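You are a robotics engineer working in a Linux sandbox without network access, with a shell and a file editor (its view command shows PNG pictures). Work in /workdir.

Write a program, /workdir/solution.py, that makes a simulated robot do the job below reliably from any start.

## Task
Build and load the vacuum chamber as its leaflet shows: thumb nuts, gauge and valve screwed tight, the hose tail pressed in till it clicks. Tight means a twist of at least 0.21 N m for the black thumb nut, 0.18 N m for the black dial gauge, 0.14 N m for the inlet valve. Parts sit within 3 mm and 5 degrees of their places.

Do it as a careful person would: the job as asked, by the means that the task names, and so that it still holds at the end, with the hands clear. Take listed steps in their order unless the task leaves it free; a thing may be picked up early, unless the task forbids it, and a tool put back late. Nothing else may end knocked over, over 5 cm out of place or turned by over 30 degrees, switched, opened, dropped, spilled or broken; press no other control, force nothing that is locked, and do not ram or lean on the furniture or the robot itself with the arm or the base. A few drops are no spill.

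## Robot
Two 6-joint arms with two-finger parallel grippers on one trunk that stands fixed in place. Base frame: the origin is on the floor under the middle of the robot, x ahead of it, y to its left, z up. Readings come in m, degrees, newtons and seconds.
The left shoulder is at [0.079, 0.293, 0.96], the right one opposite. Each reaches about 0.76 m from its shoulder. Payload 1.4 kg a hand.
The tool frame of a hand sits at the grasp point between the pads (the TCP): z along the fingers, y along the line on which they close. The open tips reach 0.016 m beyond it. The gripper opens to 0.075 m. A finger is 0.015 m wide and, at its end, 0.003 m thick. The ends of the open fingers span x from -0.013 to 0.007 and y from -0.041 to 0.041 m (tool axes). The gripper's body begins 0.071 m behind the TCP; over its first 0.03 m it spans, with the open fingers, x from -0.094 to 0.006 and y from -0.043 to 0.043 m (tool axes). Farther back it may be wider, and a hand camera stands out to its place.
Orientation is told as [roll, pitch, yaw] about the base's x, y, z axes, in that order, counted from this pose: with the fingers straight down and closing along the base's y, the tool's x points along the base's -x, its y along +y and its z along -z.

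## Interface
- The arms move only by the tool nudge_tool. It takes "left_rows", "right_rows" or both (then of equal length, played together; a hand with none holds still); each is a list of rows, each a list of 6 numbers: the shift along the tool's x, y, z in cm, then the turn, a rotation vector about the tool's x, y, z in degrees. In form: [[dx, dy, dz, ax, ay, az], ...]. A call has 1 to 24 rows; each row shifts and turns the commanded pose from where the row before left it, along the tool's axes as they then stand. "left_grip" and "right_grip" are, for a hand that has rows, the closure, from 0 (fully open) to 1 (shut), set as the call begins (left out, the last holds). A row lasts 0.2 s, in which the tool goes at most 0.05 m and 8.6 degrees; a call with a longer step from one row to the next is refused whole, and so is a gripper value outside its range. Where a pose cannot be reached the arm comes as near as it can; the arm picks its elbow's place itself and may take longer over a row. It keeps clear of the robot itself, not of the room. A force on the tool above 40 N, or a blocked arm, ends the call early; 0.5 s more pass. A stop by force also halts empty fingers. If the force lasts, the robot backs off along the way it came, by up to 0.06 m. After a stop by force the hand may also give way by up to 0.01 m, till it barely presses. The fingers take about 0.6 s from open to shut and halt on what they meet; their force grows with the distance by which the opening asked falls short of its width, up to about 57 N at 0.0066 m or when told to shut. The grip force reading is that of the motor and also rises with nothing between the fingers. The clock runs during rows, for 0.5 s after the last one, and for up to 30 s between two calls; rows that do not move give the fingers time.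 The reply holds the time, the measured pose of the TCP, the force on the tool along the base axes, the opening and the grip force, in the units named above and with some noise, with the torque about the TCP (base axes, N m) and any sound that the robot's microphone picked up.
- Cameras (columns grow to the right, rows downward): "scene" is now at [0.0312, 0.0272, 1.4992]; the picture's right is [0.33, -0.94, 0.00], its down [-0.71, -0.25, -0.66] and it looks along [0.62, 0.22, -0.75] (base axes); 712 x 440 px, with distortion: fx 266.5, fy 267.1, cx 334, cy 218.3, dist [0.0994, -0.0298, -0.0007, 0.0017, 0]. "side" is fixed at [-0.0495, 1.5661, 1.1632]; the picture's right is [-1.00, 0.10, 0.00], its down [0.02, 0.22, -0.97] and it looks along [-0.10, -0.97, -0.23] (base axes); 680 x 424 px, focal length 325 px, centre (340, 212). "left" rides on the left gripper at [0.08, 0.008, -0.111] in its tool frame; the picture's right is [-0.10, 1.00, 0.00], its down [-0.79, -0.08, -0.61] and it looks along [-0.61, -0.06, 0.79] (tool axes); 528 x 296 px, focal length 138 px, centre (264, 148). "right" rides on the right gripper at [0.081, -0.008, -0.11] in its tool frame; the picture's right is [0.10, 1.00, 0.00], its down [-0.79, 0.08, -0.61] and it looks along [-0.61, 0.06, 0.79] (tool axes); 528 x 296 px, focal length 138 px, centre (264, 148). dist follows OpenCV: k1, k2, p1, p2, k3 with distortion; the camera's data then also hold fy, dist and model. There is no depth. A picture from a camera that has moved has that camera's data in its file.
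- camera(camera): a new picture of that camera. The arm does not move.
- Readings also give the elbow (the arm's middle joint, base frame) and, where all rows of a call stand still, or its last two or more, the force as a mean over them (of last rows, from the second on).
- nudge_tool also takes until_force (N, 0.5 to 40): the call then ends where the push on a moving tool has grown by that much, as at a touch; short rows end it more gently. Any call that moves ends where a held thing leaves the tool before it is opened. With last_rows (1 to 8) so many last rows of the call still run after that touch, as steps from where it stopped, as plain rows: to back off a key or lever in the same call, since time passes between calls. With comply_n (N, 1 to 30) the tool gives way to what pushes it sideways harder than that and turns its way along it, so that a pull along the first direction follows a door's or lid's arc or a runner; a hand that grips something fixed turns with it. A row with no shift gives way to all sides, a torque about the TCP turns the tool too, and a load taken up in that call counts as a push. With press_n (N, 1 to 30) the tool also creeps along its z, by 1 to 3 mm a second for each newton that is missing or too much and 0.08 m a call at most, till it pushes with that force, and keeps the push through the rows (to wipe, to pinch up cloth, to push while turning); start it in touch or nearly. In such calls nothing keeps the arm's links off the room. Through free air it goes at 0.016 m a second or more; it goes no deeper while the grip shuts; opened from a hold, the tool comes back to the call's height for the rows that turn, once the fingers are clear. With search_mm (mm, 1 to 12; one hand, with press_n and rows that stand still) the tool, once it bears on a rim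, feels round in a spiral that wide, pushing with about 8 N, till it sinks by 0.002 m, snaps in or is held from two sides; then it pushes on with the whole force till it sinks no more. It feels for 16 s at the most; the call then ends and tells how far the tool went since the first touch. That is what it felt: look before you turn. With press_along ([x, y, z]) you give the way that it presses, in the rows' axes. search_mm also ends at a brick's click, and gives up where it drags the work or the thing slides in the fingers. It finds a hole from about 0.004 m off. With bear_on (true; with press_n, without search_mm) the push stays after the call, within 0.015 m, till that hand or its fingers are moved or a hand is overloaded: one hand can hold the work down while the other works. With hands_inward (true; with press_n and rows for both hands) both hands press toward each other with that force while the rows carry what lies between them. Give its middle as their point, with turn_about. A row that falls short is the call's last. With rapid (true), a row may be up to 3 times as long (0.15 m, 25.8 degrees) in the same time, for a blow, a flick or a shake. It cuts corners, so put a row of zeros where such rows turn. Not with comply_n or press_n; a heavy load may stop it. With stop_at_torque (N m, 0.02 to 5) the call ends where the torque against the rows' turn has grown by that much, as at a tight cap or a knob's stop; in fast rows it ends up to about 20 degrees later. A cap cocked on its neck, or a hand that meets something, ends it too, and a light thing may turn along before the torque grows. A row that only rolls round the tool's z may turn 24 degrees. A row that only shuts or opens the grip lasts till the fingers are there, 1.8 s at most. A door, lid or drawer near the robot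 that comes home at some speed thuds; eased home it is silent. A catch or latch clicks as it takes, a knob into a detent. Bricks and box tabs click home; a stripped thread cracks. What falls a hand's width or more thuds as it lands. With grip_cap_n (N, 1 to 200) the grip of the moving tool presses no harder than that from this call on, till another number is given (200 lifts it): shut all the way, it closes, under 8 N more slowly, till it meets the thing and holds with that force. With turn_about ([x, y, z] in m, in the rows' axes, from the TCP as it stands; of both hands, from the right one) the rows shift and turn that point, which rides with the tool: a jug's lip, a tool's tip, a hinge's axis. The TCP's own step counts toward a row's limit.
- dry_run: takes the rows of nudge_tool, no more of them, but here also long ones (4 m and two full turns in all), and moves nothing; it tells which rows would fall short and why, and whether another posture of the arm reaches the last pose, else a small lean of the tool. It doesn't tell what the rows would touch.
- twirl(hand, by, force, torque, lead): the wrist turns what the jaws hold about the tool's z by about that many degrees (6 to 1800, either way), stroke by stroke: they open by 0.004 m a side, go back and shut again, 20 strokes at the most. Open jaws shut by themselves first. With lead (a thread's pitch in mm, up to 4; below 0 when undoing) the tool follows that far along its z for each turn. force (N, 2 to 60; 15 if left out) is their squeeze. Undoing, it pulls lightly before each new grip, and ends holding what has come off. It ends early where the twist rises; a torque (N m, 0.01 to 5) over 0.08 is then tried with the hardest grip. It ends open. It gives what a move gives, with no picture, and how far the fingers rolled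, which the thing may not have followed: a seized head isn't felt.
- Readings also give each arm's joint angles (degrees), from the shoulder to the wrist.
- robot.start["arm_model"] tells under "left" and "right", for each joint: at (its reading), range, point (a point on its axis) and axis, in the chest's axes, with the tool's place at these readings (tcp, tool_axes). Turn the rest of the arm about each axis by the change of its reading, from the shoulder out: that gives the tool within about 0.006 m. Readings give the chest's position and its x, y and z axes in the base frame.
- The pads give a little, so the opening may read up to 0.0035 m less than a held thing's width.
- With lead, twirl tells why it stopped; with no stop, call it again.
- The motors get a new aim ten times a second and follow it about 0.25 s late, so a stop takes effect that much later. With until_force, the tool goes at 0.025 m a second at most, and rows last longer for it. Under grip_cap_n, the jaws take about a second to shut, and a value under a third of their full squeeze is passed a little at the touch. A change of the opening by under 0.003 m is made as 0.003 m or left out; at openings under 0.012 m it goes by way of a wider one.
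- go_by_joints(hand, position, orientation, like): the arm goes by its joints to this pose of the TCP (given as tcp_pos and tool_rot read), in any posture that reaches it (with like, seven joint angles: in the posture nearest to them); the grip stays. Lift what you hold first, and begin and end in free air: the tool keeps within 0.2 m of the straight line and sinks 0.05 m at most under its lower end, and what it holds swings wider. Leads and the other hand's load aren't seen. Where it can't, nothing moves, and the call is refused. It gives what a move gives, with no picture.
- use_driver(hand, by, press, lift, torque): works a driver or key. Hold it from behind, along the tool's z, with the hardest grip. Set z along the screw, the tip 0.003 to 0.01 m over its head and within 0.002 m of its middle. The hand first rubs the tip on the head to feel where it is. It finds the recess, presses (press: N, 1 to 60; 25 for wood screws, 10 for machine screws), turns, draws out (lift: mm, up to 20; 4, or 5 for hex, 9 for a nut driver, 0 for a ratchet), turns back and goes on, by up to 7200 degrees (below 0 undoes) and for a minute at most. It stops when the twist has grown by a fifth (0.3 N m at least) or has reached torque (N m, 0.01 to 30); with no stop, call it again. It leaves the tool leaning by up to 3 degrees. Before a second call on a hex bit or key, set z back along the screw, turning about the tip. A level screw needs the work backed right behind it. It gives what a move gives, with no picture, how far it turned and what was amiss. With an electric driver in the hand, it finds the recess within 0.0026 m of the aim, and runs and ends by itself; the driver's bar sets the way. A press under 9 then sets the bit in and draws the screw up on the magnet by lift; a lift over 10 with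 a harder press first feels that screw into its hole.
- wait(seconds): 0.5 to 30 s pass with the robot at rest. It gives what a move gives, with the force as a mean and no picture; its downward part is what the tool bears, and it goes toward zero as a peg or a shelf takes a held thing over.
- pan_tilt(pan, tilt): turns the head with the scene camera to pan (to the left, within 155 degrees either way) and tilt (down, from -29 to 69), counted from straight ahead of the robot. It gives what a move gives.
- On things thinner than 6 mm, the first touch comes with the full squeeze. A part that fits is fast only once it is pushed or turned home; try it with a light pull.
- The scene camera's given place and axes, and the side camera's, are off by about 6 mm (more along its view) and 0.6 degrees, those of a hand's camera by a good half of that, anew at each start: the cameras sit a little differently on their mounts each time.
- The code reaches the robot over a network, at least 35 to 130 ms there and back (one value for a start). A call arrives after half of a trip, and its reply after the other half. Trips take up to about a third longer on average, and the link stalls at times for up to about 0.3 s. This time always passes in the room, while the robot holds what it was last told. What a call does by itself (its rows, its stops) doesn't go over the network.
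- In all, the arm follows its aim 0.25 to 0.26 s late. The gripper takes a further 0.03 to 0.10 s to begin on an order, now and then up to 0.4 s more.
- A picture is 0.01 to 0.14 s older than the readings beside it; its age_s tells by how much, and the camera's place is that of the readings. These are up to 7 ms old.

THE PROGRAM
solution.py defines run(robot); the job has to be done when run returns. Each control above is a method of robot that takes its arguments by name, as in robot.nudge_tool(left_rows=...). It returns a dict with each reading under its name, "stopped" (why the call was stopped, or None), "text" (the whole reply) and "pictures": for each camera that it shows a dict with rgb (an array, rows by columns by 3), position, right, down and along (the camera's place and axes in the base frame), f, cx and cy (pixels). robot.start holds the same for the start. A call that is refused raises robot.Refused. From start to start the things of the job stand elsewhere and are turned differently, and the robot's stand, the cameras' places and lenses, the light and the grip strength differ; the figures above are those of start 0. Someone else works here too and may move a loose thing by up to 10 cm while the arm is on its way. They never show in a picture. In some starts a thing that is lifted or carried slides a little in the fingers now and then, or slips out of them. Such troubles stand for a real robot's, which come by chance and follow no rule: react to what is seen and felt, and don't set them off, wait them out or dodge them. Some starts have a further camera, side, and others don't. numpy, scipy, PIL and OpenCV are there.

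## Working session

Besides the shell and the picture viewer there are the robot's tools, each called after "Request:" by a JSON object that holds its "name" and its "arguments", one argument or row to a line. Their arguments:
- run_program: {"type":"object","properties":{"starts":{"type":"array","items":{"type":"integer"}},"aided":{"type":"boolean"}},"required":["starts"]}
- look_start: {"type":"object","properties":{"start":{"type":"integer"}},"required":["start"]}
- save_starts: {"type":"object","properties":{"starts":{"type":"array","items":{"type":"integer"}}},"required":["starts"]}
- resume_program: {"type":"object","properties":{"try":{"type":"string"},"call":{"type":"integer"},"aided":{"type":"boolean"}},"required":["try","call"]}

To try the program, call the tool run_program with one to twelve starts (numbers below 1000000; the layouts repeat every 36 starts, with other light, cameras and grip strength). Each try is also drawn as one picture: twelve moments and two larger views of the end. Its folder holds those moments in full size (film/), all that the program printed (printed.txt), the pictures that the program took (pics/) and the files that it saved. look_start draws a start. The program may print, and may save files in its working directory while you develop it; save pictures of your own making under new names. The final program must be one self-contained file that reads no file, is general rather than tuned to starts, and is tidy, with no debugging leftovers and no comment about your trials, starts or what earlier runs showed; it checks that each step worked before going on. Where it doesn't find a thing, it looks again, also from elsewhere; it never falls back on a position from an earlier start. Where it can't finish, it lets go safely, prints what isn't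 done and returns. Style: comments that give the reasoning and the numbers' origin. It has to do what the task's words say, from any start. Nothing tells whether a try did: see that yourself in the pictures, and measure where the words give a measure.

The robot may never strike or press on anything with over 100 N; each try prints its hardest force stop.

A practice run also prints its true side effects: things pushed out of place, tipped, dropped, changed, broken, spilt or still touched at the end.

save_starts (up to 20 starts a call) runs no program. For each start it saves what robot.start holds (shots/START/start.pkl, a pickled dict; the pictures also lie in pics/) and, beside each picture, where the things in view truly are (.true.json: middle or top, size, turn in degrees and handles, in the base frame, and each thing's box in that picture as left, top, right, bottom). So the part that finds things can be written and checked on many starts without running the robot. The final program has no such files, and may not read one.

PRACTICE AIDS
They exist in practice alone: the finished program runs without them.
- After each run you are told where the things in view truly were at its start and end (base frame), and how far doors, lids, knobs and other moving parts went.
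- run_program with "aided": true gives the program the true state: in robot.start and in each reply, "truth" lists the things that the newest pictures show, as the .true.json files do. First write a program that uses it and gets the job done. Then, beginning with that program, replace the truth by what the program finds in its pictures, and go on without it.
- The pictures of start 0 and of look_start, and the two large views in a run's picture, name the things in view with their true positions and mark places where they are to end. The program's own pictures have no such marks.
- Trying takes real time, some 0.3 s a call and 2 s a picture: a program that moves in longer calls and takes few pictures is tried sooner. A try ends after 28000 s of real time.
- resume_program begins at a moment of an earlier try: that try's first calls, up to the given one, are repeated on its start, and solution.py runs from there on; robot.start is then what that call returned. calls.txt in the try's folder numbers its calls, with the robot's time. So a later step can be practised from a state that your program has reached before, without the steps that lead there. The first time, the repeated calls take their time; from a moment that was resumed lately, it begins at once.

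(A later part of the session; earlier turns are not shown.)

```bash
cd /workdir; cat src/b_shapes.py src/c_vision.py
```

```text
# ---------------------------------------------------------------------------
# Solids. A part is a list of them; they give its edges for the cameras, tell
# what they hide, and how far a point is from them. Sizes are given in mm.
# `tone` is the change of colour from outside an outline to inside it, as
# (brightness, red - green, blue - brightness); None where it has no fixed sign.
# ---------------------------------------------------------------------------

def spaced(length, pitch=2 * MM, least=2):
    count = max(least, int(round(length / pitch)))
    return (np.arange(count) + 0.5) / count


def edge(points, along, face_a, face_b, eye):
    """Samples of an edge between two faces: place, way, inward way, faces seen."""
    seen = sum((np.sum(n * (eye - points), -1) > 0).astype(int) for n in (face_a, face_b))
    wide = lambda v: np.broadcast_to(v, points.shape)
    return np.column_stack([points, wide(along), wide(-(face_a + face_b)), seen])


class Solid:
    def __init__(self, z, at=(0, 0), frame=None, edges="tbs", tone=None, clear=False, weight=1.0):
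        self.low, self.high = z[0] * MM, z[1] * MM
        self.frame = pose(at=(at[0] * MM, at[1] * MM, 0)) if frame is None else frame
        self.local = inverse(self.frame)
        self.wanted, self.tone, self.clear, self.weight = edges, tone, clear, weight

    def curves(self, eye):
        """The wanted edges: t(op), b(ottom), s(ides); T and B are those of a hole."""
        for c in self.edges(apply(self.local, eye)):
            R = self.frame[:3, :3].T
            yield np.column_stack([apply(self.frame, c[:, :3]), c[:, 3:6] @ R, c[:, 6:9] @ R, c[:, 9]])

    def hides(self, points, eye):
        p = apply(self.local, points)
        way = apply(self.local, eye) - p
        length = norm(way)
        way = way / length[:, None]
        rise = np.where(np.abs(way[:, 2]) < 1e-9, 1e-9, way[:, 2])
        a, b = (self.low + 2e-5 - p[:, 2]) / rise, (self.high - 2e-5 - p[:, 2]) / rise
        near, far = np.maximum(np.minimum(a, b), 0), np.minimum(np.maximum(a, b), length)
        return self.chord(p[:, :2], way[:, :2], near, far) > 0.2 * MM

    def distance(self, points):
        p = apply(self.local, points)
        side = self.sideways(p[..., :2])
        ends = np.maximum(self.low - p[..., 2], p[..., 2] - self.high)
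        return np.hypot(np.maximum(side, 0), np.maximum(ends, 0)) + np.minimum(np.maximum(side, ends), 0)


class Round(Solid):
    def __init__(self, radius, z, hole=0.0, **more):
        super().__init__(z, **more)
        self.radius, self.hole = radius * MM, hole * MM

    def edges(self, eye):
        rims = (("t", self.radius, self.high, 1, 1), ("b", self.radius, self.low, 1, -1),
                ("T", self.hole, self.high, -1, 1), ("B", self.hole, self.low, -1, -1))
        for key, radius, z, outward, upward in rims:
            if key in self.wanted:
                a = 2 * np.pi * spaced(2 * np.pi * np.sqrt(radius * 6 * MM), 1.2 * MM)
                out = np.column_stack([np.cos(a), np.sin(a), 0 * a])
                yield edge(radius * out + z * EZ, np.cross(EZ, out), outward * out, upward * EZ, eye)
        if "s" in self.wanted:
            z = self.low + spaced(self.high - self.low) * (self.high - self.low)
            for side in (1, -1):
                a = np.arctan2(eye[1], eye[0]) + side * np.arccos(min(1, self.radius / norm(eye[:2])))
                out = np.array([np.cos(a), np.sin(a), 0])
                line = edge(self.radius * out + np.outer(z, EZ), EZ, out, out, eye)
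                line[:, 9] = 1
                yield line

    def chord(self, p, way, near, far):
        a, b, c = np.sum(way * way, 1) + 1e-12, np.sum(p * way, 1), np.sum(p * p, 1)

        def within(radius):
            half = np.sqrt(np.maximum(b * b - a * (c - radius ** 2), 0))
            return np.maximum(np.minimum(far, (half - b) / a) - np.maximum(near, (-half - b) / a), 0)
        return within(self.radius - 2e-5) - (within(self.hole + 2e-5) if self.hole else 0)

    def sideways(self, p):
        r = norm(p)
        return np.maximum(r - self.radius, self.hole - r) if self.hole else r - self.radius

    def footprint(self):
        a = 2 * np.pi * spaced(2 * np.pi * self.radius, 12 * MM, 8)
        return self.radius * np.column_stack([np.cos(a), np.sin(a)])


class Prism(Solid):
    """A convex polygon, corners counterclockwise, drawn out along z."""

    def __init__(self, corners, z, **more):
        super().__init__(z, **more)
        self.corners = np.array(corners, float) * MM
        self.sides = np.roll(self.corners, -1, 0) - self.corners
        self.normals = unit(self.sides[:, ::-1] * [1, -1])
        self.offsets = np.sum(self.normals * self.corners, 1)

    def edges(self, eye):
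        faces = np.column_stack([self.normals, 0 * self.offsets])
        for k, (corner, side) in enumerate(zip(self.corners, self.sides)):
            line = np.r_[corner, 0] + np.outer(spaced(norm(side), least=1), np.r_[side, 0])
            for key, z, upward in (("t", self.high, EZ), ("b", self.low, -EZ)):
                if key in self.wanted:
                    yield edge(line + z * EZ, unit(np.r_[side, 0]), faces[k], upward, eye)
            if "s" in self.wanted:
                z = self.low + spaced(self.high - self.low) * (self.high - self.low)
                yield edge(np.r_[corner, 0] + np.outer(z, EZ), EZ, faces[k], faces[k - 1], eye)

    def chord(self, p, way, near, far):
        rate = way @ self.normals.T
        rate = np.where(np.abs(rate) < 1e-9, 1e-9, rate)
        t = (self.offsets - 2e-5 - p @ self.normals.T) / rate
        return (np.minimum(np.where(rate > 0, t, 9).min(1), far)
                - np.maximum(np.where(rate < 0, t, -9).max(1), near))

    def sideways(self, p):
        return (p @ self.normals.T - self.offsets).max(-1)

    def footprint(self):
        return np.vstack([c + np.outer(spaced(norm(s), 12 * MM, 1) - spaced(norm(s), 12 * MM, 1)[0], s)
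                          for c, s in zip(self.corners, self.sides)])


def box(x, y, z, **more):
    return Prism([(x[0], y[0]), (x[1], y[0]), (x[1], y[1]), (x[0], y[1])], z, **more)


def hexagon(radius, z, start=0.0, **more):
    a = start + np.arange(6) * np.pi / 3
    return Prism(radius * np.column_stack([np.cos(a), np.sin(a)]), z, **more)


class Wire:
    """A bare outline that hides nothing; `inward` points to the part's side of it."""
    clear, weight = True, 1.0

    def __init__(self, corners, inward, tone):
        self.corners, self.inward, self.tone = np.array(corners, float) * MM, np.array(inward, float), tone

    def curves(self, eye):
        for a, b in zip(self.corners, self.corners[1:]):
            line = a + np.outer(spaced(1, 0.125), b - a)
            yield np.column_stack([line, np.tile(np.r_[unit(b - a), self.inward, 1], (len(line), 1))])


# ---------------------------------------------------------------------------
# Pictures, and fitting a part's edges to them
# ---------------------------------------------------------------------------

def sample(image, pixels):
    shape = pixels.shape[:-1]
    u, v = pixels.reshape(shape[0], -1, 2).astype(np.float32).transpose(2, 0, 1)
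    out = cv2.remap(image, u, v, cv2.INTER_CUBIC, borderMode=cv2.BORDER_REPLICATE)
    return out.reshape(shape + image.shape[2:])


class View:
    """One picture as a pinhole camera at the pose T (x right, y down, z ahead)."""

    def __init__(self, picture):
        self.f = picture["f"]
        self.middle = np.array([picture["cx"], picture["cy"]]) - 0.5  # counted from pixel centres
        self.K = np.array([[self.f, 0, self.middle[0]], [0, self.f, self.middle[1]], [0, 0, 1]])
        self.rgb = np.ascontiguousarray(picture["rgb"])
        self.free = np.ones(self.rgb.shape[:2], np.uint8)  # 0 where the robot is in the way
        if "dist" in picture:
            lens = self.K.copy()
            lens[1, 1] = picture.get("fy", self.f)
            maps = cv2.initUndistortRectifyMap(lens, np.array(picture["dist"], float), None, self.K,
                                               self.free.shape[::-1], cv2.CV_32FC1)
            self.rgb = cv2.remap(self.rgb, *maps, cv2.INTER_CUBIC)
            self.free = cv2.erode(cv2.remap(self.free, *maps, cv2.INTER_NEAREST), np.ones((5, 5)))
        axes = np.array([picture["right"], picture["down"], picture["along"]]).T
        self.T = pose(Rotation.from_matrix(axes).as_matrix(), picture["position"])
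        self.arm = None
        self.balance(np.ones(3))

    def balance(self, gains):
        rgb = self.rgb.astype(np.float32) * np.asarray(gains, np.float32)
        light = rgb.mean(2)
        self.colour = cv2.GaussianBlur(np.dstack([light, rgb[..., 0] - rgb[..., 1], rgb[..., 2] - light]),
                                       (0, 0), 0.5)
        self.du, self.dv = (cv2.Scharr(self.colour, -1, *d) / 32 for d in ((1, 0), (0, 1)))

    def pixels(self, points):
        """Pixels of points in the camera's axes; those behind it land far outside."""
        ahead = points[..., 2:] > 0.01
        return np.where(ahead, points[..., :2] / np.maximum(points[..., 2:], 0.01) * self.f + self.middle, -99)

    def project(self, points):
        return self.pixels(apply(inverse(self.T), points))

    def rays(self, pixels):
        flat_rays = np.concatenate([(pixels - self.middle) / self.f, np.ones(pixels.shape[:-1] + (1,))], -1)
        return unit(flat_rays @ self.T[:3, :3].T)

    def usable(self, pixels):
        rows, columns = self.free.shape
        u, v = np.moveaxis(np.round(pixels).astype(int), -1, 0)
        inside = (u > 1) & (u < columns - 2) & (v > 1) & (v < rows - 2)
        return inside & (self.free[np.clip(v, 0, rows - 1), np.clip(u, 0, columns - 1)] > 0)

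    def cover(self, points, margin=2):
        """Mark the convex hull of these points (camera axes) as not usable."""
        points = points[points[:, 2] > 0.011]
        if len(points) > 2:
            hull = cv2.convexHull(np.round(np.clip(self.pixels(points), -3000, 3000)).astype(np.int32))
            cv2.fillConvexPoly(self.free, hull, 0)
            cv2.polylines(self.free, [hull], True, 0, 2 * margin)


class Outline:
    """The edges of solids at the pose T that a view can see, as short samples."""

    def __init__(self, view, solids, T, others=(), masked=True):
        self.view, self.to_camera = view, inverse(view.T) @ T
        eye = inverse(self.to_camera)[:3, 3]
        curves = [(s, c) for s in solids for c in s.curves(eye)]
        per_curve = lambda values: np.repeat(np.array(values, float), [len(c) for _, c in curves], 0)
        data = np.vstack([c for _, c in curves])
        points, along, inward, faces = data[:, :3], data[:, 3:6], data[:, 6:9], data[:, 9]
        pixels = self.pixels(points)
        shown = (faces > 0) | (per_curve([s.clear for s, _ in curves]) > 0)
        for solid in solids:
            if not solid.clear:
                shown[shown] = ~solid.hides(points[shown], eye)
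        self.whole = max(shown.sum(), 1)
        shown &= view.usable(pixels) if masked else pixels[:, 0] > 0
        for other_solids, other_T in others:
            relative = inverse(other_T) @ T
            there, other_eye = apply(relative, points), apply(relative, eye)
            for solid in other_solids:
                if not solid.clear and shown.any():
                    shown[shown] = ~solid.hides(there[shown], other_eye)
        # A crease close beside an outline would only be drawn to that stronger edge.
        crease = faces == 2
        if (shown & crease).any() and (shown & ~crease).any():
            gap = cKDTree(pixels[shown & ~crease]).query(pixels[shown & crease])[0]
            shown[shown & crease] = gap > 2.5
        step = self.pixels(points + 1e-4 * along) - pixels
        normals = unit(step[:, ::-1] * [1, -1])
        normals[np.sum(normals * (self.pixels(points + 1e-4 * inward) - pixels), 1) < 0] *= -1
        tones = unit(per_curve([(0, 0, 0) if s.tone is None else s.tone for s, _ in curves]))
        tones[crease] = 0
        # Samples closer than a pixel and a half share their evidence.
        weights = per_curve([s.weight for s, _ in curves]) * np.where(crease, 0.5, 1)
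        weights *= np.clip(norm(step) * 1e4 * 1.5 * MM, 0.1, 1.5) / 1.5
        self.all_points, self.shown = points, shown
        self.points, self.at, self.normals = points[shown], pixels[shown], normals[shown]
        self.tones, self.weights = tones[shown], weights[shown]
        self.curve = per_curve(range(len(curves)))[shown]

    def pixels(self, points):
        return self.view.pixels(apply(self.to_camera, points))

    def strength(self, gradient):
        """Edge strength from colour gradients (sample, position, channel)."""
        signed = np.einsum("npc,nc->np", gradient, self.tones)
        return np.where(self.tones.any(1)[:, None], signed, norm(gradient))

    def measure(self, reach):
        """Offset in pixels to the picture's edge along each normal, and its clarity."""
        offsets = np.arange(-reach - 0.5, reach + 0.75, 0.25)
        at = self.at[:, None] + offsets[:, None] * self.normals[:, None]
        own = (sample(self.view.du, at) * self.normals[:, None, :1]
               + sample(self.view.dv, at) * self.normals[:, None, 1:])
        # Pooling along the curve lifts faint edges over the grain and the wood's streaks.
        pooled, count = own.copy(), np.ones(len(own))
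        for k in (1, 2):
            near = (self.curve[k:] == self.curve[:-k]) & (norm(self.at[k:] - self.at[:-k]) < 8)
            pooled[k:] += own[:-k] * near[:, None, None]
            pooled[:-k] += own[k:] * near[:, None, None]
            count[k:] += near
            count[:-k] += near
        strength = np.maximum(self.strength(pooled / count[:, None, None]), 0)
        inner = strength[:, 1:-1]
        peaks = (inner >= strength[:, :-2]) & (inner > strength[:, 2:])
        merit = peaks * np.sqrt(inner) * np.exp(-(offsets[1:-1] / reach) ** 2)
        best, rows = merit.argmax(1) + 1, np.arange(len(merit))
        before, peak, after = (strength[rows, best + k] for k in (-1, 0, 1))
        offset = offsets[best] + 0.125 * (before - after) / np.minimum(before - 2 * peak + after, -1e-6)
        clarity = np.clip((peak - 1.5) / 6, 0, 1) * (merit.max(1) > 0)  # the grain gives about 1.5
        return np.where(clarity > 0, offset, 0), clarity

    def jacobian(self):
        """Pixels along the normals per shift and turn of the part, in its own axes."""
        p = apply(self.to_camera, self.points)
        slope = np.column_stack([self.normals, -np.sum(self.normals * p[:, :2], 1) / p[:, 2]])
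        slope = (slope * self.view.f / p[:, 2:]) @ self.to_camera[:3, :3]
        return np.column_stack([slope, np.cross(self.points, slope)])

    def best_shift(self, radius):
        """The shift in whole pixels that puts the outline on the most edges."""
        steps = np.arange(-radius, radius + 1)
        shifts = np.stack(np.meshgrid(steps, steps), -1).reshape(-1, 2)
        rows, columns = self.view.free.shape
        u, v = np.moveaxis(np.round(self.at[:, None] + shifts).astype(int), -1, 0)
        u, v = np.clip(u, 0, columns - 1), np.clip(v, 0, rows - 1)
        du, dv, n = self.view.du[v, u], self.view.dv[v, u], self.normals[:, None]
        across = self.strength(du * n[..., :1] + dv * n[..., 1:])
        merit = np.clip(across - 0.5 * norm(du * n[..., 1:] - dv * n[..., :1]), 0, 12)
        merit = self.weights @ merit / self.weights.sum() * (1 - 0.1 * (norm(shifts) / radius) ** 2)
        return shifts[merit.argmax()], merit.max()


class Fit:
    """A part's pose from its edges in some views, held toward a prior.

    `spread` is the prior's standard deviation of shift (mm) and turn (degrees) in the
    part's axes, or its covariance. `match` is the share of the visible edges that were
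    found where the pose puts them, and `seen` the share of the part in the best view.
    """

    def __init__(self, views, solids, T, spread, others=(), reaches=(4, 3, 2, 1.5, 1.5), start=None,
                 masked=True):
        spread = np.array(spread, float)
        covariance = spread if spread.ndim == 2 else np.diag((spread * np.repeat([MM, DEG], 3)) ** 2)
        prior = np.linalg.inv(covariance)
        self.T, self.match, self.seen, self.information = T if start is None else start, 0.0, 0.0, prior
        for reach in reaches:
            outlines = [Outline(view, solids, self.T, others, masked) for view in views]
            outlines = [o for o in outlines if len(o.at) > 5]
            if not outlines:
                self.match = self.seen = 0.0
                return
            offset, clarity = np.hstack([o.measure(reach) for o in outlines])
            J, weights = np.vstack([o.jacobian() for o in outlines]), np.hstack([o.weights for o in outlines])
            back = inverse(self.T) @ T
            pull, step = prior @ np.r_[back[:3, 3], turn_vector(back)], np.zeros(6)
            for _ in range(6):
                miss = offset - J @ step
                # Neighbouring samples share their errors, so each counts as 0.7 px, not 0.3.
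                w = weights * clarity / (1 + (miss / (0.4 * reach)) ** 2) ** 2 / 0.7 ** 2
                self.information = J.T @ (J * w[:, None]) + prior
                step = np.linalg.solve(self.information, J.T @ (w * offset) + pull)
            self.T = self.T @ nudged(step)
            self.match = weights @ (clarity * (np.abs(miss) < 0.7)) / weights.sum()
            self.seen = max(len(o.at) / o.whole for o in outlines)
```

```bash
cd /workdir; cat src/d_arm.py src/e_calibration.py
```

```text
# ---------------------------------------------------------------------------
# One arm: its true pose, and moves that allow for its soft, sticky joints.
# A joint is a spring with dry friction: it trails its aim by a fixed angle while
# it slides and stands still inside that band. So the rows are worked out in joint
# space, with the aim led by that angle, and end with the aim in the band's middle.
# ---------------------------------------------------------------------------

TRAIL = np.array([0.35, 1.35, 1.10, 1.20, 1.05, 0.75]) * DEG  # aim minus reading, sliding
DRAG = np.array([0.2, 0.2, 0.2, 1.0, 1.0, 1.0])  # viscous lag, in rows
STIFFNESS = np.array([80.0, 80, 80, 5, 5, 5])  # N m / rad
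FLEX = np.array([0, 0, 0, 0.35, 0.6, 0.6]) * DEG  # bend past the encoder, per N m
FULL_OPENING = 75 * MM
ROW_SHIFT, ROW_TURN, CALL_ROWS = 0.049, 8.4 * DEG, 24  # just inside the limits of nudge_tool


class Link:
    """The robot's calls, keeping the newest readings."""

    def __init__(self, robot):
        self.robot, self.readings = robot, dict(robot.start)

    def call(self, name, **arguments):
        try:
            reply = getattr(self.robot, name)(**arguments)
        except self.robot.Refused as refusal:
            raise Failed(f"{name} was refused: {refusal}") from None
        self.readings.update(reply)
        return reply


class Arm:
    def __init__(self, link, side):
        self.link, self.side, self.chain = link, side, Chain(side)
        self.offsets = np.zeros(6)  # true minus read joint angles; see calibrate()
        self.aim = self.read()
        self.mount = inverse(self.chain.tool(self.aim)) @ View(link.readings["pictures"][side]).T
        self.friction = np.column_stack([np.zeros(6), TRAIL])  # per joint: middle and half width of its band
        self.doubt = np.tile(np.diag([0.4 * DEG, 0.15 * DEG]) ** 2, (6, 1, 1))
        self.kick = np.full((6, 2), 1.3) * TRAIL[:, None]  # pulse that just frees a joint, each way
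        self.closure = 0.0

    def reading(self, name):
        return np.array(self.link.readings[f"{self.side}_{name}"])

    def read(self):
        """The angles are read to 0.1 degrees and the TCP to 0.1 mm; together they give about 0.03."""
        q = self.reading("joint angles")[JOINTS] * DEG
        T, J = self.chain.tool(q), self.chain.jacobian(q)
        axes = Rotation.from_euler("xyz", self.reading("tool_rot"), degrees=True).as_matrix() @ FINGERS_DOWN
        miss = np.r_[np.zeros(6), 4 * (self.reading("tcp_pos") - T[:3, 3]), turn_vector(axes @ T[:3, :3].T)]
        return q + np.linalg.lstsq(np.vstack([np.eye(6), 4 * J[:3], J[3:]]), miss, rcond=None)[0]

    def error(self, q):
        return self.offsets + FLEX * self.chain.wrist_load(q)

    @property
    def q(self):
        read = self.read()
        return read + self.error(read)

    @property
    def tool(self):
        return self.chain.tool(self.q)

    @property
    def opening(self):
        return float(self.reading("opening"))

    def room(self, q):
        """The least angle between true joint angles and the ends of their ranges; -1 if unreachable."""
        read = q - self.offsets
        room = np.minimum(read - LOWEST, HIGHEST - read)
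        room[..., 2] -= 20 * DEG  # the elbow is straight at 14 degrees, and of no use near there
        return np.nan_to_num(room.min(-1), nan=-1.0)

    def send(self, aims, **options):
        """Play joint aims as rows, split where a step is too long."""
        aims = np.clip(np.vstack([self.aim, aims]), LOWEST + 0.2 * DEG, HIGHEST - 0.2 * DEG)
        aims[0], aims[:, 2] = self.aim, np.maximum(aims[:, 2], 17 * DEG)
        played = [self.aim]
        for before, after in zip(aims, aims[1:]):
            step = inverse(self.chain.tool(before)) @ self.chain.tool(after)
            count = int(max(norm(step[:3, 3]) / ROW_SHIFT, norm(turn_vector(step)) / ROW_TURN) * 1.03) + 1
            played += list(np.linspace(before, after, count + 1)[1:])
        poses = self.chain.tool(np.array(played))
        steps = inverse(poses[:-1]) @ poses[1:]
        rows = np.column_stack([steps[:, :3, 3] * 100, turn_vector(steps) / DEG]).tolist()
        for first in range(0, len(rows), CALL_ROWS):
            reply = self.link.call("nudge_tool", **{f"{self.side}_rows": rows[first:first + CALL_ROWS],
                                                    f"{self.side}_grip": self.closure}, **options)
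            if reply["stopped"]:
                self.lose_aim()
                raise Failed(f"the {self.side} arm was stopped: {reply['stopped']}")
        self.aim = played[-1]

    def lose_aim(self):
        """After a stop the robot aims somewhere near the arm, but doesn't say where."""
        self.aim = self.read() + self.friction[:, 0]
        self.expect_new_load(1.0)

    def expect_new_load(self, degrees=0.5):
        self.doubt[:, 0, 0] += (degrees * DEG) ** 2

    def follow(self, path, push=None, free=True, hold=2, **options):
        """Run along true joint angles, one a row. `push` is a wrench to end with (tool on work)."""
        start = self.read()
        path = np.vstack([start, path - self.error(np.asarray(path))])
        steps = np.diff(path, axis=0)
        speed = np.vstack([(steps[:-1] + steps[1:]) / 2, 0 * start])
        way = np.zeros_like(path)
        for k in range(len(steps)):
            moving = np.clip(steps[k] / (0.03 * DEG), -1, 1)
            way[k + 1] = np.where(np.abs(moving) < 1, np.clip(way[k] + moving, -1, 1), moving)
        way[0] = way[1]
        middle, half = self.friction.T
        aims = path + middle + half * way + DRAG * np.vstack([0 * start, speed])
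        aims = np.vstack([aims] + [aims[-1]] * hold)
        if push is not None:
            aims += np.outer(np.linspace(0, 1, len(aims)), self.chain.jacobian(path[-1]).T @ push / STIFFNESS)
        elif free:
            aims = np.vstack([aims, path[-1] + middle])
        self.send(aims, **options)
        if free and push is None:
            slid = np.sum(steps[-4:] * way[-1], 0) > 0.6 * DEG
            self.learn(path[-1] - self.read(), way[-1], slid)

    def learn(self, short, way, slid):
        """Kalman update of each joint's band from how far it fell short; the band drifts with posture."""
        self.doubt[:, 0, 0] += (0.1 * DEG) ** 2
        for j in np.flatnonzero(slid):
            h = np.array([1, way[j]])
            gain = self.doubt[j] @ h / (h @ self.doubt[j] @ h + (0.15 * DEG) ** 2)
            self.friction[j] += gain * np.clip(short[j], -2 * DEG, 2 * DEG)
            self.doubt[j] -= np.outer(gain, h @ self.doubt[j])

    def timed(self, path, pace):
        """Rows along a joint path with a soft start and stop; `pace` is metres per row."""
        poses = self.chain.tool(path)
        steps = inverse(poses[:-1]) @ poses[1:]
        length = np.r_[0, np.cumsum(np.maximum(norm(steps[:, :3, 3]), 0.3 * norm(turn_vector(steps))) + 1e-9)]
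        count = int(length[-1] / pace) + 2
        speed = np.minimum(np.minimum(np.arange(count) + 1, count - np.arange(count)), 3.0)
        at = np.cumsum(speed) / speed.sum() * length[-1]
        return np.column_stack([np.interp(at, length, joint) for joint in path.T])

    def line(self, goal, start=None, count=12):
        """Joint angles along the straight way of the tool to a pose."""
        start = self.tool if start is None else start
        share = np.linspace(0, 1, count)[:, None]
        poses = np.tile(np.eye(4), (count, 1, 1))
        poses[:, :3, 3] = start[:3, 3] + share * (goal[:3, 3] - start[:3, 3])
        poses[:, :3, :3] = start[:3, :3] @ Rotation.from_rotvec(share * turn_vector(inverse(start) @ goal)).as_matrix()
        return self.chain.solve(poses)

    def move(self, goal, pace=0.008, **options):
        path = self.line(goal)
        if np.isnan(path).any() or self.room(path[-1]) < -0.5 * DEG:
            raise Failed(f"out of the {self.side} arm's reach")
        self.follow(self.timed(path, pace), **options)

    def rest(self, rows=1):
        """Put the aim in the middle of the bands where the arm stands: it then presses on nothing."""
        self.send([self.read() + self.friction[:, 0]] * rows)

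    def grip(self, opening, rows=4, **options):
        self.closure = float(np.clip(1 - opening / FULL_OPENING, 0, 1))
        self.send([self.aim] * rows, **options)

    def trim(self, point, goal, within=0.3 * MM, tries=10):
        """Bring a point of the tool over `goal`, to a fraction of a millimetre.

        The big joints jump by millimetres when they break free. Two wrist joints, given
        one-row pulses, step by about 0.45 of what the pulse has over their breakaway.
        """
        for _ in range(tries):
            before = self.read()
            miss = (goal - apply(self.tool, point))[:2]
            if norm(miss) < within:
                return True
            J = self.chain.jacobian(self.q, point)[:2]
            joints = max(([3, 4], [3, 0], [2, 4]), key=lambda pair: abs(np.linalg.det(J[:, pair])) * (
                3 if pair == [3, 4] else 1))
            want, pulse = np.zeros(6), np.zeros(6)
            want[joints] = np.linalg.solve(J[:, joints], miss)
            joints = [j for j in joints if norm(J[:, j] * want[j]) > 0.6 * within]
            for j in joints:
                pulse[j] = np.sign(want[j]) * (self.kick[j, int(want[j] > 0)] + 2.0 * min(abs(want[j]), DEG))
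            middle = before + self.friction[:, 0]
            self.send([middle + pulse, middle + np.clip(want, -0.5 * DEG, 0.5 * DEG)])
            moved = self.read() - before
            for j in joints:
                short = min(abs(want[j]), DEG) - moved[j] * np.sign(want[j])
                stuck = abs(moved[j]) < 0.06 * DEG
                self.kick[j, int(want[j] > 0)] += np.clip(1.2 * short + 0.1 * DEG * stuck, -0.5 * DEG, 0.5 * DEG)
            self.kick = np.clip(self.kick, 0.3 * TRAIL[:, None], 2.5 * TRAIL[:, None])
        return False

    def look(self):
        view = View(self.link.call("camera", camera=self.side)["pictures"][self.side])
        view.arm, view.read, view.opening = self, self.read(), self.opening
        self.locate(view)
        for hull in hand_hulls(view.opening):
            view.cover(apply(inverse(self.mount), hull))
        return view

    def locate(self, view):
        view.tool = self.chain.tool(view.read + self.error(view.read))
        view.T = view.tool @ self.mount


# The finger in the tool's axes (mm), measured with both hands' cameras: at each z the
# x of its back edge and its thickness. Its front face is at x = 6, its pad is flat.
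FINGER = np.array([(14.5, -9.8, 1.9), (8, -15.8, 3.1), (0, -21.6, 4.6), (-10, -28.1, 6.2),
                   (-25, -37.2, 12.4), (-45, -50.9, 20.8), (-71, -94, 24)])
FINGER_FRONT, FINGER_END = 6.0, 15.4
DARK = (-1, 0, 0)


def finger_outline(opening):
    wires, pad = [], opening / MM / 2
    for side in (1, -1):
        if pad > 10:
            wires.append(Wire([(x, side * pad, z) for z, x, _ in FINGER[:6]], (0, side, 0), DARK))
        wires.append(Wire([(FINGER_FRONT, side * (pad + t), z) for z, _, t in FINGER[:6]], (0, -side, 0), DARK))
        wires.append(Wire([(FINGER_FRONT, side * (pad + y), FINGER_END) for y in (0.3, 1.5)], -EZ, DARK))
    return wires


def hand_hulls(opening):
    """Convex pieces of the hand that stand in its own camera's picture."""
    pad = opening / MM / 2
    hulls = [list(itertools.product((-94, 8), (-46, 46), (-71, -100))),
             list(itertools.product((-80, 20), (-36, 36), (-85, -135)))]
    for side, first in itertools.product((1, -1), range(len(FINGER) - 1)):
        hulls.append([(x, side * (pad + y), z + (z > 10)) for z, back, thick in FINGER[first:first + 2]
                      for x, y in ((back, 0), (FINGER_FRONT, 0), (FINGER_FRONT, thick))])
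    return [np.array(hull, float) * MM for hull in hulls]


# ---------------------------------------------------------------------------
# Calibration. The hands lie degrees off their readings because each joint's zero is
# off; that, and how each camera sits, is found from features that several pictures share.
# ---------------------------------------------------------------------------

def features(view):
    """SIFT on the picture as it would look straight down, and square to the leaflets."""
    grey, sift = cv2.cvtColor(view.rgb, cv2.COLOR_RGB2GRAY), cv2.SIFT_create(1200, contrastThreshold=0.02)
    focal = max(260.0, 1.3 * view.f)
    places, marks = [np.zeros((0, 2))], [np.zeros((0, 128), np.float32)]
    for ahead in (-EZ, unit(np.array([0.84, 0, -0.53]))):
        H = (np.array([[focal, 0, 450], [0, focal, 450], [0, 0, 1]])
             @ np.array([-EY, np.cross(ahead, -EY), ahead]) @ view.T[:3, :3] @ np.linalg.inv(view.K))
        image = cv2.warpPerspective(grey, H, (900, 900), flags=cv2.INTER_CUBIC)
        mask = cv2.erode(cv2.warpPerspective(view.free * 255, H, (900, 900)), np.ones((13, 13)))
        keys, found = sift.detectAndCompute(image, mask)
        if keys:
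            # OpenCV's SIFT gives places a quarter of a pixel too far.
            back = np.column_stack([np.array([k.pt for k in keys]) - 0.25, np.ones(len(keys))]) @ np.linalg.inv(H).T
            ahead_of_lens = back[:, 2] > 0
            places.append((back[:, :2] / back[:, 2:])[ahead_of_lens])
            marks.append(np.sqrt(found / found.sum(1, keepdims=True))[ahead_of_lens])
    return np.vstack(places), np.vstack(marks)


def shared_features(views):
    found, pairs = [features(view) for view in views], []
    for (i, (a, marks_a)), (j, (b, marks_b)) in itertools.combinations(enumerate(found), 2):
        if len(a) and len(b) and norm(views[i].T[:3, 3] - views[j].T[:3, 3]) > 0.03:
            alike = marks_a @ marks_b.T
            partner = alike.argmax(1)
            mutual = (alike.argmax(0)[partner] == np.arange(len(a))) & (alike.max(1) > 0.93)
            pairs.append((i, j, a[mutual], b[partner[mutual]]))
    return pairs


def ray_gaps(a, b, pixels_a, pixels_b, limit):
    """Angles by which matched rays miss each other, and their slopes by both cameras' poses."""
    ray_a, ray_b, baseline = a.rays(pixels_a), b.rays(pixels_b), b.T[:3, 3] - a.T[:3, 3]
    cos = np.sum(ray_a * ray_b, 1)
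    far_a = (ray_a @ baseline - cos * (ray_b @ baseline)) / (1 - cos ** 2 + 1e-9)
    far_b = (cos * (ray_a @ baseline) - ray_b @ baseline) / (1 - cos ** 2 + 1e-9)
    to_a = (ray_a * far_a[:, None] + ray_b * far_b[:, None] + baseline) / 2
    to_b = to_a - baseline
    scale = 1 / np.hypot(far_a, far_b)
    gap = unit(np.cross(ray_a, ray_b)) @ baseline * scale
    height = a.T[2, 3] + to_a[:, 2]
    good = ((np.abs(gap) < limit) & (np.minimum(far_a, far_b) > 0.06) & (np.maximum(far_a, far_b) < 1.3)
            & (cos < np.cos(5 * DEG)) & (height > 0.68) & (height < 1.15))
    n = unit(np.cross(to_a, to_b))
    slopes = np.hstack([-n, -np.cross(to_a, n), n, np.cross(to_b, n)]) * scale[:, None]
    return gap[good], slopes[good]


def calibrate(arms, views):
    """Set the arms' offsets and mounts; returns the scene camera's mounting error.

    The unknowns are 6 offsets and 6 mount errors per arm, 6 for the scene camera, and for
    each picture the little that these leave over (play in the gears: 0.5 mm, 0.12 degrees).
    """
    pairs, count = shared_features(views), 30 + 6 * len(views)
    mount_spread = np.repeat([3 * MM, 0.35 * DEG], 3)
    spread = np.concatenate([np.array([1, 1, 1, 2.5, 2.5, 2.5]) * DEG, mount_spread] * 2
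                            + [2 * mount_spread] + [np.repeat([0.5 * MM, 0.12 * DEG], 3)] * len(views))
    given_mounts, given_poses, x = [arm.mount for arm in arms], [view.T for view in views], np.zeros(count)

    # The fingertips tell where the camera sits on the hand, which no feature in the room does.
    sightings = []
    for arm in arms:
        own = [copy.copy(view) for view in views if view.arm is arm]
        for view in own:
            view.T = arm.mount
        wires = finger_outline(FULL_OPENING)
        shift, _ = max((Outline(view, wires, np.eye(4), masked=False).best_shift(9) for view in own),
                       key=lambda found: found[1])
        guess = pose(at=arm.mount[:3, :2] @ shift * 0.12 / own[0].f)
        sightings.append(Fit(own, wires, np.eye(4), (4, 4, 4, 0.4, 0.4, 0.4), reaches=(5, 5, 4, 3, 2, 1.5, 1.5),
                             start=guess, masked=False))

    def place_all(x):
        for k, arm in enumerate(arms):
            arm.offsets, arm.mount = x[12 * k:12 * k + 6], nudged(x[12 * k + 6:12 * k + 12]) @ given_mounts[k]
        for k, view in enumerate(views):
            if view.arm:
                view.arm.locate(view)
            else:
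                view.T = given_poses[k] @ nudged(x[24:30])
            rest = x[30 + 6 * k:36 + 6 * k]
            view.T = pose(turn(rest[3:]) @ view.T[:3, :3], view.T[:3, 3] + rest[:3])
        return np.array([view.T for view in views])

    for limit in np.repeat([0.1, 0.04, 0.015, 0.007, 0.004], 3):
        moved = [place_all(x + 1e-6 * e) for e in np.eye(count)[:30]]
        poses = place_all(x)
        by_unknown = np.hstack([np.array([np.hstack([m[:, :3, 3] - poses[:, :3, 3], turn_vector(
            m[:, :3, :3] @ poses[:, :3, :3].transpose(0, 2, 1))]).ravel() / 1e-6 for m in moved]).T, np.eye(count - 30)])
        H, g, matches = np.zeros((count - 30, count - 30)), np.zeros(count - 30), np.zeros(len(views))
        for i, j, pixels_a, pixels_b in pairs:
            gap, slopes = ray_gaps(views[i], views[j], pixels_a, pixels_b, limit)
            if len(gap) >= 6:
                w = 1 / (1 + (4 * gap / limit) ** 2) ** 2 / max(limit / 2, 0.004) ** 2
                both = np.r_[6 * i:6 * i + 6, 6 * j:6 * j + 6]
                H[np.ix_(both, both)] += slopes.T @ (slopes * w[:, None])
                g[both] -= slopes.T @ (w * gap)
                matches[[i, j]] += len(gap)
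        H, g = by_unknown.T @ H @ by_unknown + np.diag(spread ** -2), by_unknown.T @ g - x / spread ** 2
        for k, fit in enumerate(sightings):
            # Tenfold less than the fit claims: its pictures all show the same edges.
            own, seen, weight = slice(12 * k + 6, 12 * k + 12), inverse(fit.T), fit.information / 3
            H[own, own] += weight
            g[own] += weight @ (np.r_[seen[:3, 3], turn_vector(seen)] - x[own])
        x = x + np.linalg.solve(H, g)
    place_all(x)
    if any(sum(n for n, view in zip(matches, views) if view.arm is arm) < 300 for arm in arms):
        raise Failed("too few shared features to calibrate the arms")
    return nudged(x[24:30])
```

```bash
cd /workdir; cat dev/lib.py dev/mont.py dev/base1.py; cat solution.py | tail -80
```

```text
"""dev: loads src/*.py into one namespace and adds offline helpers"""
import glob, pickle, sys, os, json
sys.path.insert(0,'/workdir/dev')
for _f in sorted(glob.glob('/workdir/src/*.py')): exec(compile(open(_f).read(),_f,'exec'))
from mont import mont
np.set_printoptions(precision=3,suppress=True,linewidth=170)
def read_tool(s,h): return pose(Rotation.from_euler('xyz',s[h+'_tool_rot'],degrees=True).as_matrix()@FINGERS_DOWN,s[h+'_tcp_pos'])
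def draw(v,items,scale=3,boxsize=None,centre=None,masked=True,rot=False,col=(255,0,255)):
    im=cv2.resize(v.rgb,None,fx=scale,fy=scale,interpolation=cv2.INTER_CUBIC); U=[np.zeros((0,2))]
    for m,T in items:
        o=Outline(v,m,T,[i for i in items if i[0] is not m and not isinstance(i[0][0],Wire)],masked); U.append(o.at)
        for u in (o.at+.5)*scale-.5: cv2.circle(im,(int(round(u[0])),int(round(u[1]))),0 if scale<7 else 1,col,-1)
    if boxsize is not None:
        U=np.vstack(U); c=v.project(np.array(centre)) if centre is not None else (U.min(0)+U.max(0))/2 if len(U) else v.middle
        bw,bh=(boxsize,boxsize) if np.isscalar(boxsize) else boxsize
        x0=int(np.clip(c[0]*scale-bw/2,0,im.shape[1]-bw)); y0=int(np.clip(c[1]*scale-bh/2,0,im.shape[0]-bh)); im=im[y0:y0+bh,x0:x0+bw]
    return np.ascontiguousarray(im[::-1,::-1] if rot else im)
def shape_fit(views,poses,make,P,free,reach=1.5,iters=4,spread=(1,1,1,.2,.2,.2),masked=True,others=(),quiet=False):
    """shape parameters (mm) and one pose per view, each held toward its start"""
    P0=list(poses); W=np.diag(1/(np.array(spread)*np.repeat([MM,DEG],3))**2)
    for it in range(iters):
        nf=len(free); H=np.zeros((nf,nf)); bb=np.zeros(nf); st=[]; ss=0;sw=0
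        for v,To,Tp in zip(views,poses,P0):
            mk=(lambda P: make(P,v)) if make.__code__.co_argcount==2 else make
            o=Outline(v,mk(P),To,others,masked); eye=inverse(o.to_camera)[:3,3]; Js=[]
            if len(o.at)<6: st.append((np.zeros((6,6)),np.zeros((6,nf)),np.zeros(6))); continue
            for k in free:
                X2=np.vstack([c for s in mk({**P,k:P[k]+1e-4}) for c in s.curves(eye)])[:,:3]
                Js.append(((o.pixels(X2[o.shown])-o.at)*o.normals).sum(1)/1e-4 if len(X2)==len(o.shown) else np.zeros(len(o.at)))
            Js=np.stack(Js,1); d,w=o.measure(reach); w=o.weights*w/(1+(d/(reach*.5))**2)**2/.25; J=o.jacobian(); back=inverse(To)@Tp
            A=np.linalg.inv(J.T@(J*w[:,None])+W); B=J.T@(Js*w[:,None]); c=J.T@(w*d)+W@np.r_[back[:3,3],turn_vector(back)]
            H+=Js.T@(Js*w[:,None])-B.T@A@B; bb+=Js.T@(w*d)-B.T@A@c; st.append((A,B,c)); ss+=(w*d*d).sum(); sw+=w.sum()
        x=np.linalg.solve(H+np.eye(nf)*.3,bb)
        P={**P,**{k:P[k]+dx for k,dx in zip(free,x)}}; poses=[To@nudged(A@(c-B@x)) for To,(A,B,c) in zip(poses,st)]
    if not quiet: print({k:round(float(P[k]),2) for k in free},'rms',round(np.sqrt(ss/sw),3))
    return P,poses
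def ortho(V,To,z,ext,res=.25,centre=(0,0),mode='median',hide=None):
    xs=np.arange(-ext,ext,res)+res/2; X=np.stack(np.meshgrid(xs+centre[0],-xs+centre[1]),-1); X=np.dstack([X,np.full(X.shape[:2],z)])*MM; out=[]
    for k,v in enumerate(V):
        T=To[k] if isinstance(To,list) else To
        uv=v.project(apply(T,X)); im=sample(v.rgb,uv).astype(np.float32); im[~v.usable(uv)]=np.nan; out.append(im)
    import warnings; warnings.simplefilter('ignore')
    return np.nan_to_num((np.nanmedian if mode=='median' else np.nanmean)(out,0)).clip(0,255).astype(np.uint8)
def ticks(im,x0,y1,res,step=10):
    h,w=im.shape[:2]; im=np.ascontiguousarray(im)
    for x in np.arange(np.ceil(x0/step)*step,x0+w*res,step): u=int((x-x0)/res); cv2.line(im,(u,0),(u,8),(255,0,255)); cv2.putText(im,f'{x:.0f}',(u-8,20),0,.35,(255,0,255))
    for y in np.arange(np.floor(y1/step)*step,y1-h*res,-step): u=int((y1-y)/res); cv2.line(im,(0,u),(8,u),(255,0,255)); cv2.putText(im,f'{y:.0f}',(10,u+4),0,.35,(255,0,255))
    return im
class FakeLink:
    def __init__(s,start): s.readings=dict(start); s.pic=None
    def call(s,name,**k): return {'pictures':s.pic}
def replay(run,start=None):
    """arms and views of a logged run"""
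    L=pickle.load(open(f'/workdir/runs/{run}/log.pkl','rb'))
    st=L[0]['start'] if 'start' in L[0] else pickle.load(open(f'/workdir/shots/{start}/start.pkl','rb'))
    link=FakeLink(st); arms={h:Arm(link,h) for h in ('left','right')}; V=[]
    for i,l in enumerate(L):
        if l['name']=='camera':
            c=l['args']['camera']; link.readings.update(l['state']); link.pic=l['pics']
            V.append(arms[c].look() if c in arms else View(l['pics'][c])); V[-1].index=i; V[-1].state=l['state']
    return L,arms,V
import sys, glob
from PIL import Image, ImageDraw
def mont(fs,cols,scale=1,crop=None,rot=True,out='/tmp/m.png',label=True):
    ims=[]
    for f in fs:
        im=Image.open(f).convert('RGB') if isinstance(f,str) else Image.fromarray(f)
        if crop: im=im.crop(crop)
        if rot and (not isinstance(f,str) or 'left' in f or 'right' in f): im=im.rotate(180)
        im=im.resize((int(im.width*scale),int(im.height*scale)),Image.LANCZOS)
        if label and isinstance(f,str): ImageDraw.Draw(im).text((2,2),f.split('/')[-1][:-4],fill=(255,0,255))
        ims.append(im)
    w=max(i.width for i in ims);h=max(i.height for i in ims)
    W=Image.new('RGB',(w*cols,h*((len(ims)+cols-1)//cols)))
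    for i,im in enumerate(ims): W.paste(im,((i%cols)*w,(i//cols)*h))
    W.save(out)
import numpy as np, pickle, json, time
from scipy.spatial.transform import Rotation as Rot
np.set_printoptions(precision=4,suppress=True,linewidth=160)
R0=np.diag([-1.,1,-1])
def rpy2R(r): return Rot.from_euler('xyz',r,degrees=True).as_matrix()@R0
def R2rpy(R): return Rot.from_matrix(R@R0.T).as_euler('xyz',degrees=True)
def rv2R(v):
    t=np.sqrt(v@v)
    if t<1e-12: return np.eye(3)
    K=np.array([[0,-v[2],v[1]],[v[2],0,-v[0]],[-v[1],v[0],0]])/t
    return np.eye(3)+np.sin(t)*K+(1-np.cos(t))*K@K
def R2rv(R): return Rot.from_matrix(R).as_rotvec()
IDX=[0,1,3,4,5,6]
LO=np.radians([-148,-88,2,-88,2,-118]); HI=np.radians([173,118,175,88,178,118])
QREF=np.radians([0,0,90,90,90,0])
class Kin:
    def __init__(s,h):
        g=1 if h=='left' else -1
        s.P=np.array([[.06,.3*g,.9191],[.08,.3*g,.96],[.08,.3*g,1.224],[.325,.3*g,1.284],[.3645,.3*g,1.21],[.325,.3*g,1.1747]])
        s.A=np.array([[0,0,-g],[0,1,0],[0,1,0],[0,1,0],[g,0,0],[0,0,g]],float)
        s.t=np.array([.281,.3*g,1.0437]); s.g=g
    def fk(s,q,jac=False):
        R=np.eye(3);t=np.zeros(3);ps=[];as_=[]
        for j in range(6):
            ps.append(R@s.P[j]+t); as_.append(R@s.A[j])
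            Q=rv2R(s.A[j]*(q[j]-QREF[j])); t=t+R@(s.P[j]-Q@s.P[j]); R=R@Q
        p=R@s.t+t
        if not jac: return p,R@R0
        ps=np.array(ps);as_=np.array(as_)
        return p,R@R0,np.vstack([np.cross(as_,p-ps).T,as_.T]),ps
    def ik(s,p,R,q0=None):
        q=np.radians([0,25,80,70,90,0]) if q0 is None else q0.copy()
        if q0 is None: q[0]=-s.g*np.arctan2(p[1]-.3*s.g,p[0]-.06)
        for i in range(60):
            pp,RR,J,_=s.fk(q,True); e=np.r_[p-pp,0.2*R2rv(R@RR.T)]; J[3:]*=0.2
            if np.abs(e).max()<1e-6: break
            dq=J.T@np.linalg.solve(J@J.T+1e-5*np.eye(6),e); dq*=min(1,0.3/np.abs(dq).max()); q=np.clip(q+dq,LO,HI)
        return q,np.abs(e).max()
class A:
    def __init__(s,robot):
        s.r=robot; s.last={k:v for k,v in robot.start.items() if k!='pictures'}; s.log=[]; s.K={h:Kin(h) for h in ('left','right')}; s.t0=time.time()
    def pose(s,h): return np.array(s.last[h+'_tcp_pos']),rpy2R(s.last[h+'_tool_rot'])
    def q(s,h): return np.radians(np.array(s.last[h+'_joint angles'])[IDX])
    def call(s,name,**k):
        r=getattr(s.r,name)(**k)
        s.last={**s.last,**{a:b for a,b in r.items() if a!='pictures'}}
        s.log.append(dict(name=name,args=k,state=dict(s.last),pics=r.get('pictures'),wall=time.time()-s.t0))
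        return r
    def save(s): pickle.dump(s.log,open('log.pkl','wb'))
    def rows(s,p0,Ra,p1,Rb,v=0.04,w=8):
        rv=R2rv(Ra.T@Rb)
        n=int(max(1,np.ceil(np.linalg.norm(p1-p0)/v),np.ceil(np.degrees(np.linalg.norm(rv))/w)))
        out=[];R=Ra
        for i in range(n):
            out.append(list(100*R.T@(p1-p0)/n)+list(np.degrees(rv)/n)); R=R@rv2R(rv/n)
        return [[float(x) for x in r] for r in out]
    def jgo(s,h,p,R):
        q,e=s.K[h].ik(np.array(p,float),R); d=np.degrees(q)
        return s.call('go_by_joints',hand=h,position=[float(x) for x in p],orientation=[float(x) for x in R2rpy(R)],like=[float(x) for x in (d[0],d[1],0,d[2],d[3],d[4],d[5])])
def qrows(K,qs):
    out=[]; p0,Ra=K.fk(qs[0])
    for q in qs[1:]:
        p,R=K.fk(q); out.append([float(x) for x in np.r_[100*Ra.T@(p-p0),np.degrees(R2rv(Ra.T@R))]]); p0,Ra=p,R
    return out
def fine_q(a,h):
    K=a.K[h]; q=a.q(h); p,R,J,_=K.fk(q,True); pm,Rm=a.pose(h)
    A_=np.vstack([np.eye(6)/5e-4,J[:3]/1.2e-4,J[3:]/5e-4]); b=np.r_[np.zeros(6),(pm-p)/1.2e-4,R2rv(Rm@R.T)/5e-4]
    return q+np.linalg.lstsq(A_,b,rcond=None)[0]
        s.A=np.array([[0,0,-g],[0,1,0],[0,1,0],[0,1,0],[g,0,0],[0,0,g]],float)
        s.t=np.array([.281,.3*g,1.0437]); s.g=g
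    def fk(s,q,jac=False):
        R=np.eye(3);t=np.zeros(3);ps=[];as_=[]
        for j in range(6):
            ps.append(R@s.P[j]+t); as_.append(R@s.A[j])
            Q=rv2R(s.A[j]*(q[j]-QREF[j])); t=t+R@(s.P[j]-Q@s.P[j]); R=R@Q
        p=R@s.t+t
        if not jac: return p,R@R0
        ps=np.array(ps);as_=np.array(as_)
        return p,R@R0,np.vstack([np.cross(as_,p-ps).T,as_.T]),ps
    def ik(s,p,R,q0=None):
        q=np.radians([0,25,80,70,90,0]) if q0 is None else q0.copy()
        if q0 is None: q[0]=-s.g*np.arctan2(p[1]-.3*s.g,p[0]-.06)
        for i in range(60):
            pp,RR,J,_=s.fk(q,True); e=np.r_[p-pp,0.2*R2rv(R@RR.T)]; J[3:]*=0.2
            if np.abs(e).max()<1e-6: break
            dq=J.T@np.linalg.solve(J@J.T+1e-5*np.eye(6),e); dq*=min(1,0.3/np.abs(dq).max()); q=np.clip(q+dq,LO,HI)
        return q,np.abs(e).max()
class A:
    def __init__(s,robot):
        s.r=robot; s.last={k:v for k,v in robot.start.items() if k!='pictures'}; s.log=[]; s.K={h:Kin(h) for h in ('left','right')}; s.t0=time.time()
    def pose(s,h): return np.array(s.last[h+'_tcp_pos']),rpy2R(s.last[h+'_tool_rot'])
    def q(s,h): return np.radians(np.array(s.last[h+'_joint angles'])[IDX])
    def call(s,name,**k):
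        r=getattr(s.r,name)(**k)
        s.last={**s.last,**{a:b for a,b in r.items() if a!='pictures'}}
        s.log.append(dict(name=name,args=k,state=dict(s.last),pics=r.get('pictures'),wall=time.time()-s.t0))
        return r
    def save(s): pickle.dump(s.log,open('log.pkl','wb'))
    def rows(s,p0,Ra,p1,Rb,v=0.04,w=8):
        rv=R2rv(Ra.T@Rb)
        n=int(max(1,np.ceil(np.linalg.norm(p1-p0)/v),np.ceil(np.degrees(np.linalg.norm(rv))/w)))
        out=[];R=Ra
        for i in range(n):
            out.append(list(100*R.T@(p1-p0)/n)+list(np.degrees(rv)/n)); R=R@rv2R(rv/n)
        return [[float(x) for x in r] for r in out]
    def jgo(s,h,p,R):
        q,e=s.K[h].ik(np.array(p,float),R); d=np.degrees(q)
        return s.call('go_by_joints',hand=h,position=[float(x) for x in p],orientation=[float(x) for x in R2rpy(R)],like=[float(x) for x in (d[0],d[1],0,d[2],d[3],d[4],d[5])])
def qrows(K,qs):
    out=[]; p0,Ra=K.fk(qs[0])
    for q in qs[1:]:
        p,R=K.fk(q); out.append([float(x) for x in np.r_[100*Ra.T@(p-p0),np.degrees(R2rv(Ra.T@R))]]); p0,Ra=p,R
    return out
def fine_q(a,h):
    K=a.K[h]; q=a.q(h); p,R,J,_=K.fk(q,True); pm,Rm=a.pose(h)
    A_=np.vstack([np.eye(6)/5e-4,J[:3]/1.2e-4,J[3:]/5e-4]); b=np.r_[np.zeros(6),(pm-p)/1.2e-4,R2rv(Rm@R.T)/5e-4]
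    return q+np.linalg.lstsq(A_,b,rcond=None)[0]
def run(robot):
    a=A(robot); Z=[[0,0,0,0,0,0]]
    def shot(h,p,r,cams=None):
        R=rpy2R(r)
        q,e=a.K[h].ik(np.array(p,float),R)
        if e>1e-3: print('unreach',p,r); return
        try: a.jgo(h,p,R)
        except robot.Refused as x: print('refused',p,r,str(x)[:60]); return
        a.call('wait',seconds=0.5)
        for c in ([h] if cams is None else cams): a.call('camera',camera=c)
    def camshot(h,c,r):
        shot(h,np.array(c)-rpy2R(r)@[.081,0,-.11],r)
    # gripper portraits: left hand held still, right camera looks at it
    shot('right',[0.22,-0.3,1.05],[0,-40,40],[])
    for r in ([0,-10,0],[0,-10,-85],[0,-10,60]):
        shot('left',[0.27,0.12,0.98],r,[])
        camshot('right',[0.27,-0.13,1.0],[0,-100,90])
    for g in (0.33,0.66,1.0,0):
        a.call('nudge_tool',left_rows=Z*4,left_grip=g); a.call('camera',camera='left')
    shot('right',[0.25,-0.3,1.02],[0,-30,0],[])
    # base close-ups
    for c,r in (([.36,.15,1.02],[0,-15,0]),([.42,.15,1.05],[0,5,0]),([.30,.17,.96],[0,-40,0]),([.33,.27,.97],[0,-35,-45]),([.40,.29,.97],[0,-35,-80]),([.29,.2,.93],[0,-60,-20])): camshot('left',c,r)
    # cradle, nut, tube, red gasket, black gasket, sinker
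    for c,r in (([.53,.15,1.0],[0,-25,0]),([.53,.20,.96],[0,-35,-50]),([.47,.31,1.0],[0,-10,0]),([.40,.33,.96],[0,-40,0]),([.40,.42,.97],[0,-30,0]),([.50,.46,.92],[0,-25,0]),([.53,.47,.88],[0,-35,-10]),
                ([.40,.47,.95],[0,-25,0]),([.27,.49,.92],[0,0,0]),([.22,.49,.87],[0,-30,0]),([.2,.49,.83],[0,-60,0]),([.2,.45,.95],[0,-20,0]),([.22,.35,.92],[0,-10,0]),([.18,.36,.88],[0,-40,-10])): camshot('left',c,r)
    shot('left',[0.25,0.45,1.0],[0,-20,0],[])
    # tray and lid
    for c,r in (([.36,-.09,.98],[0,0,0]),([.45,-.14,.98],[0,-5,0]),([.48,-.14,.90],[0,-10,0]),([.44,-.14,.92],[0,-30,0]),([.47,-.22,.92],[0,-35,60]),([.40,-.14,.98],[0,-20,0]),([.28,-.11,.92],[0,-35,0]),([.25,-.12,.86],[0,-65,0]),([.22,-.12,.83],[0,-75,0]),
                ([.22,-.2,.83],[0,-75,0]),([.22,-.28,.84],[0,-72,0]),([.24,-.26,.93],[0,-30,0]),([.30,-.26,.99],[0,0,0]),([.30,-.22,.93],[0,-45,50]),([.37,-.24,.93],[0,-50,88]),([.25,-.1,.96],[0,-10,0])): camshot('right',c,r)
    a.call('camera',camera='scene')
    a.save(); print('wall',time.time()-a.t0)
```

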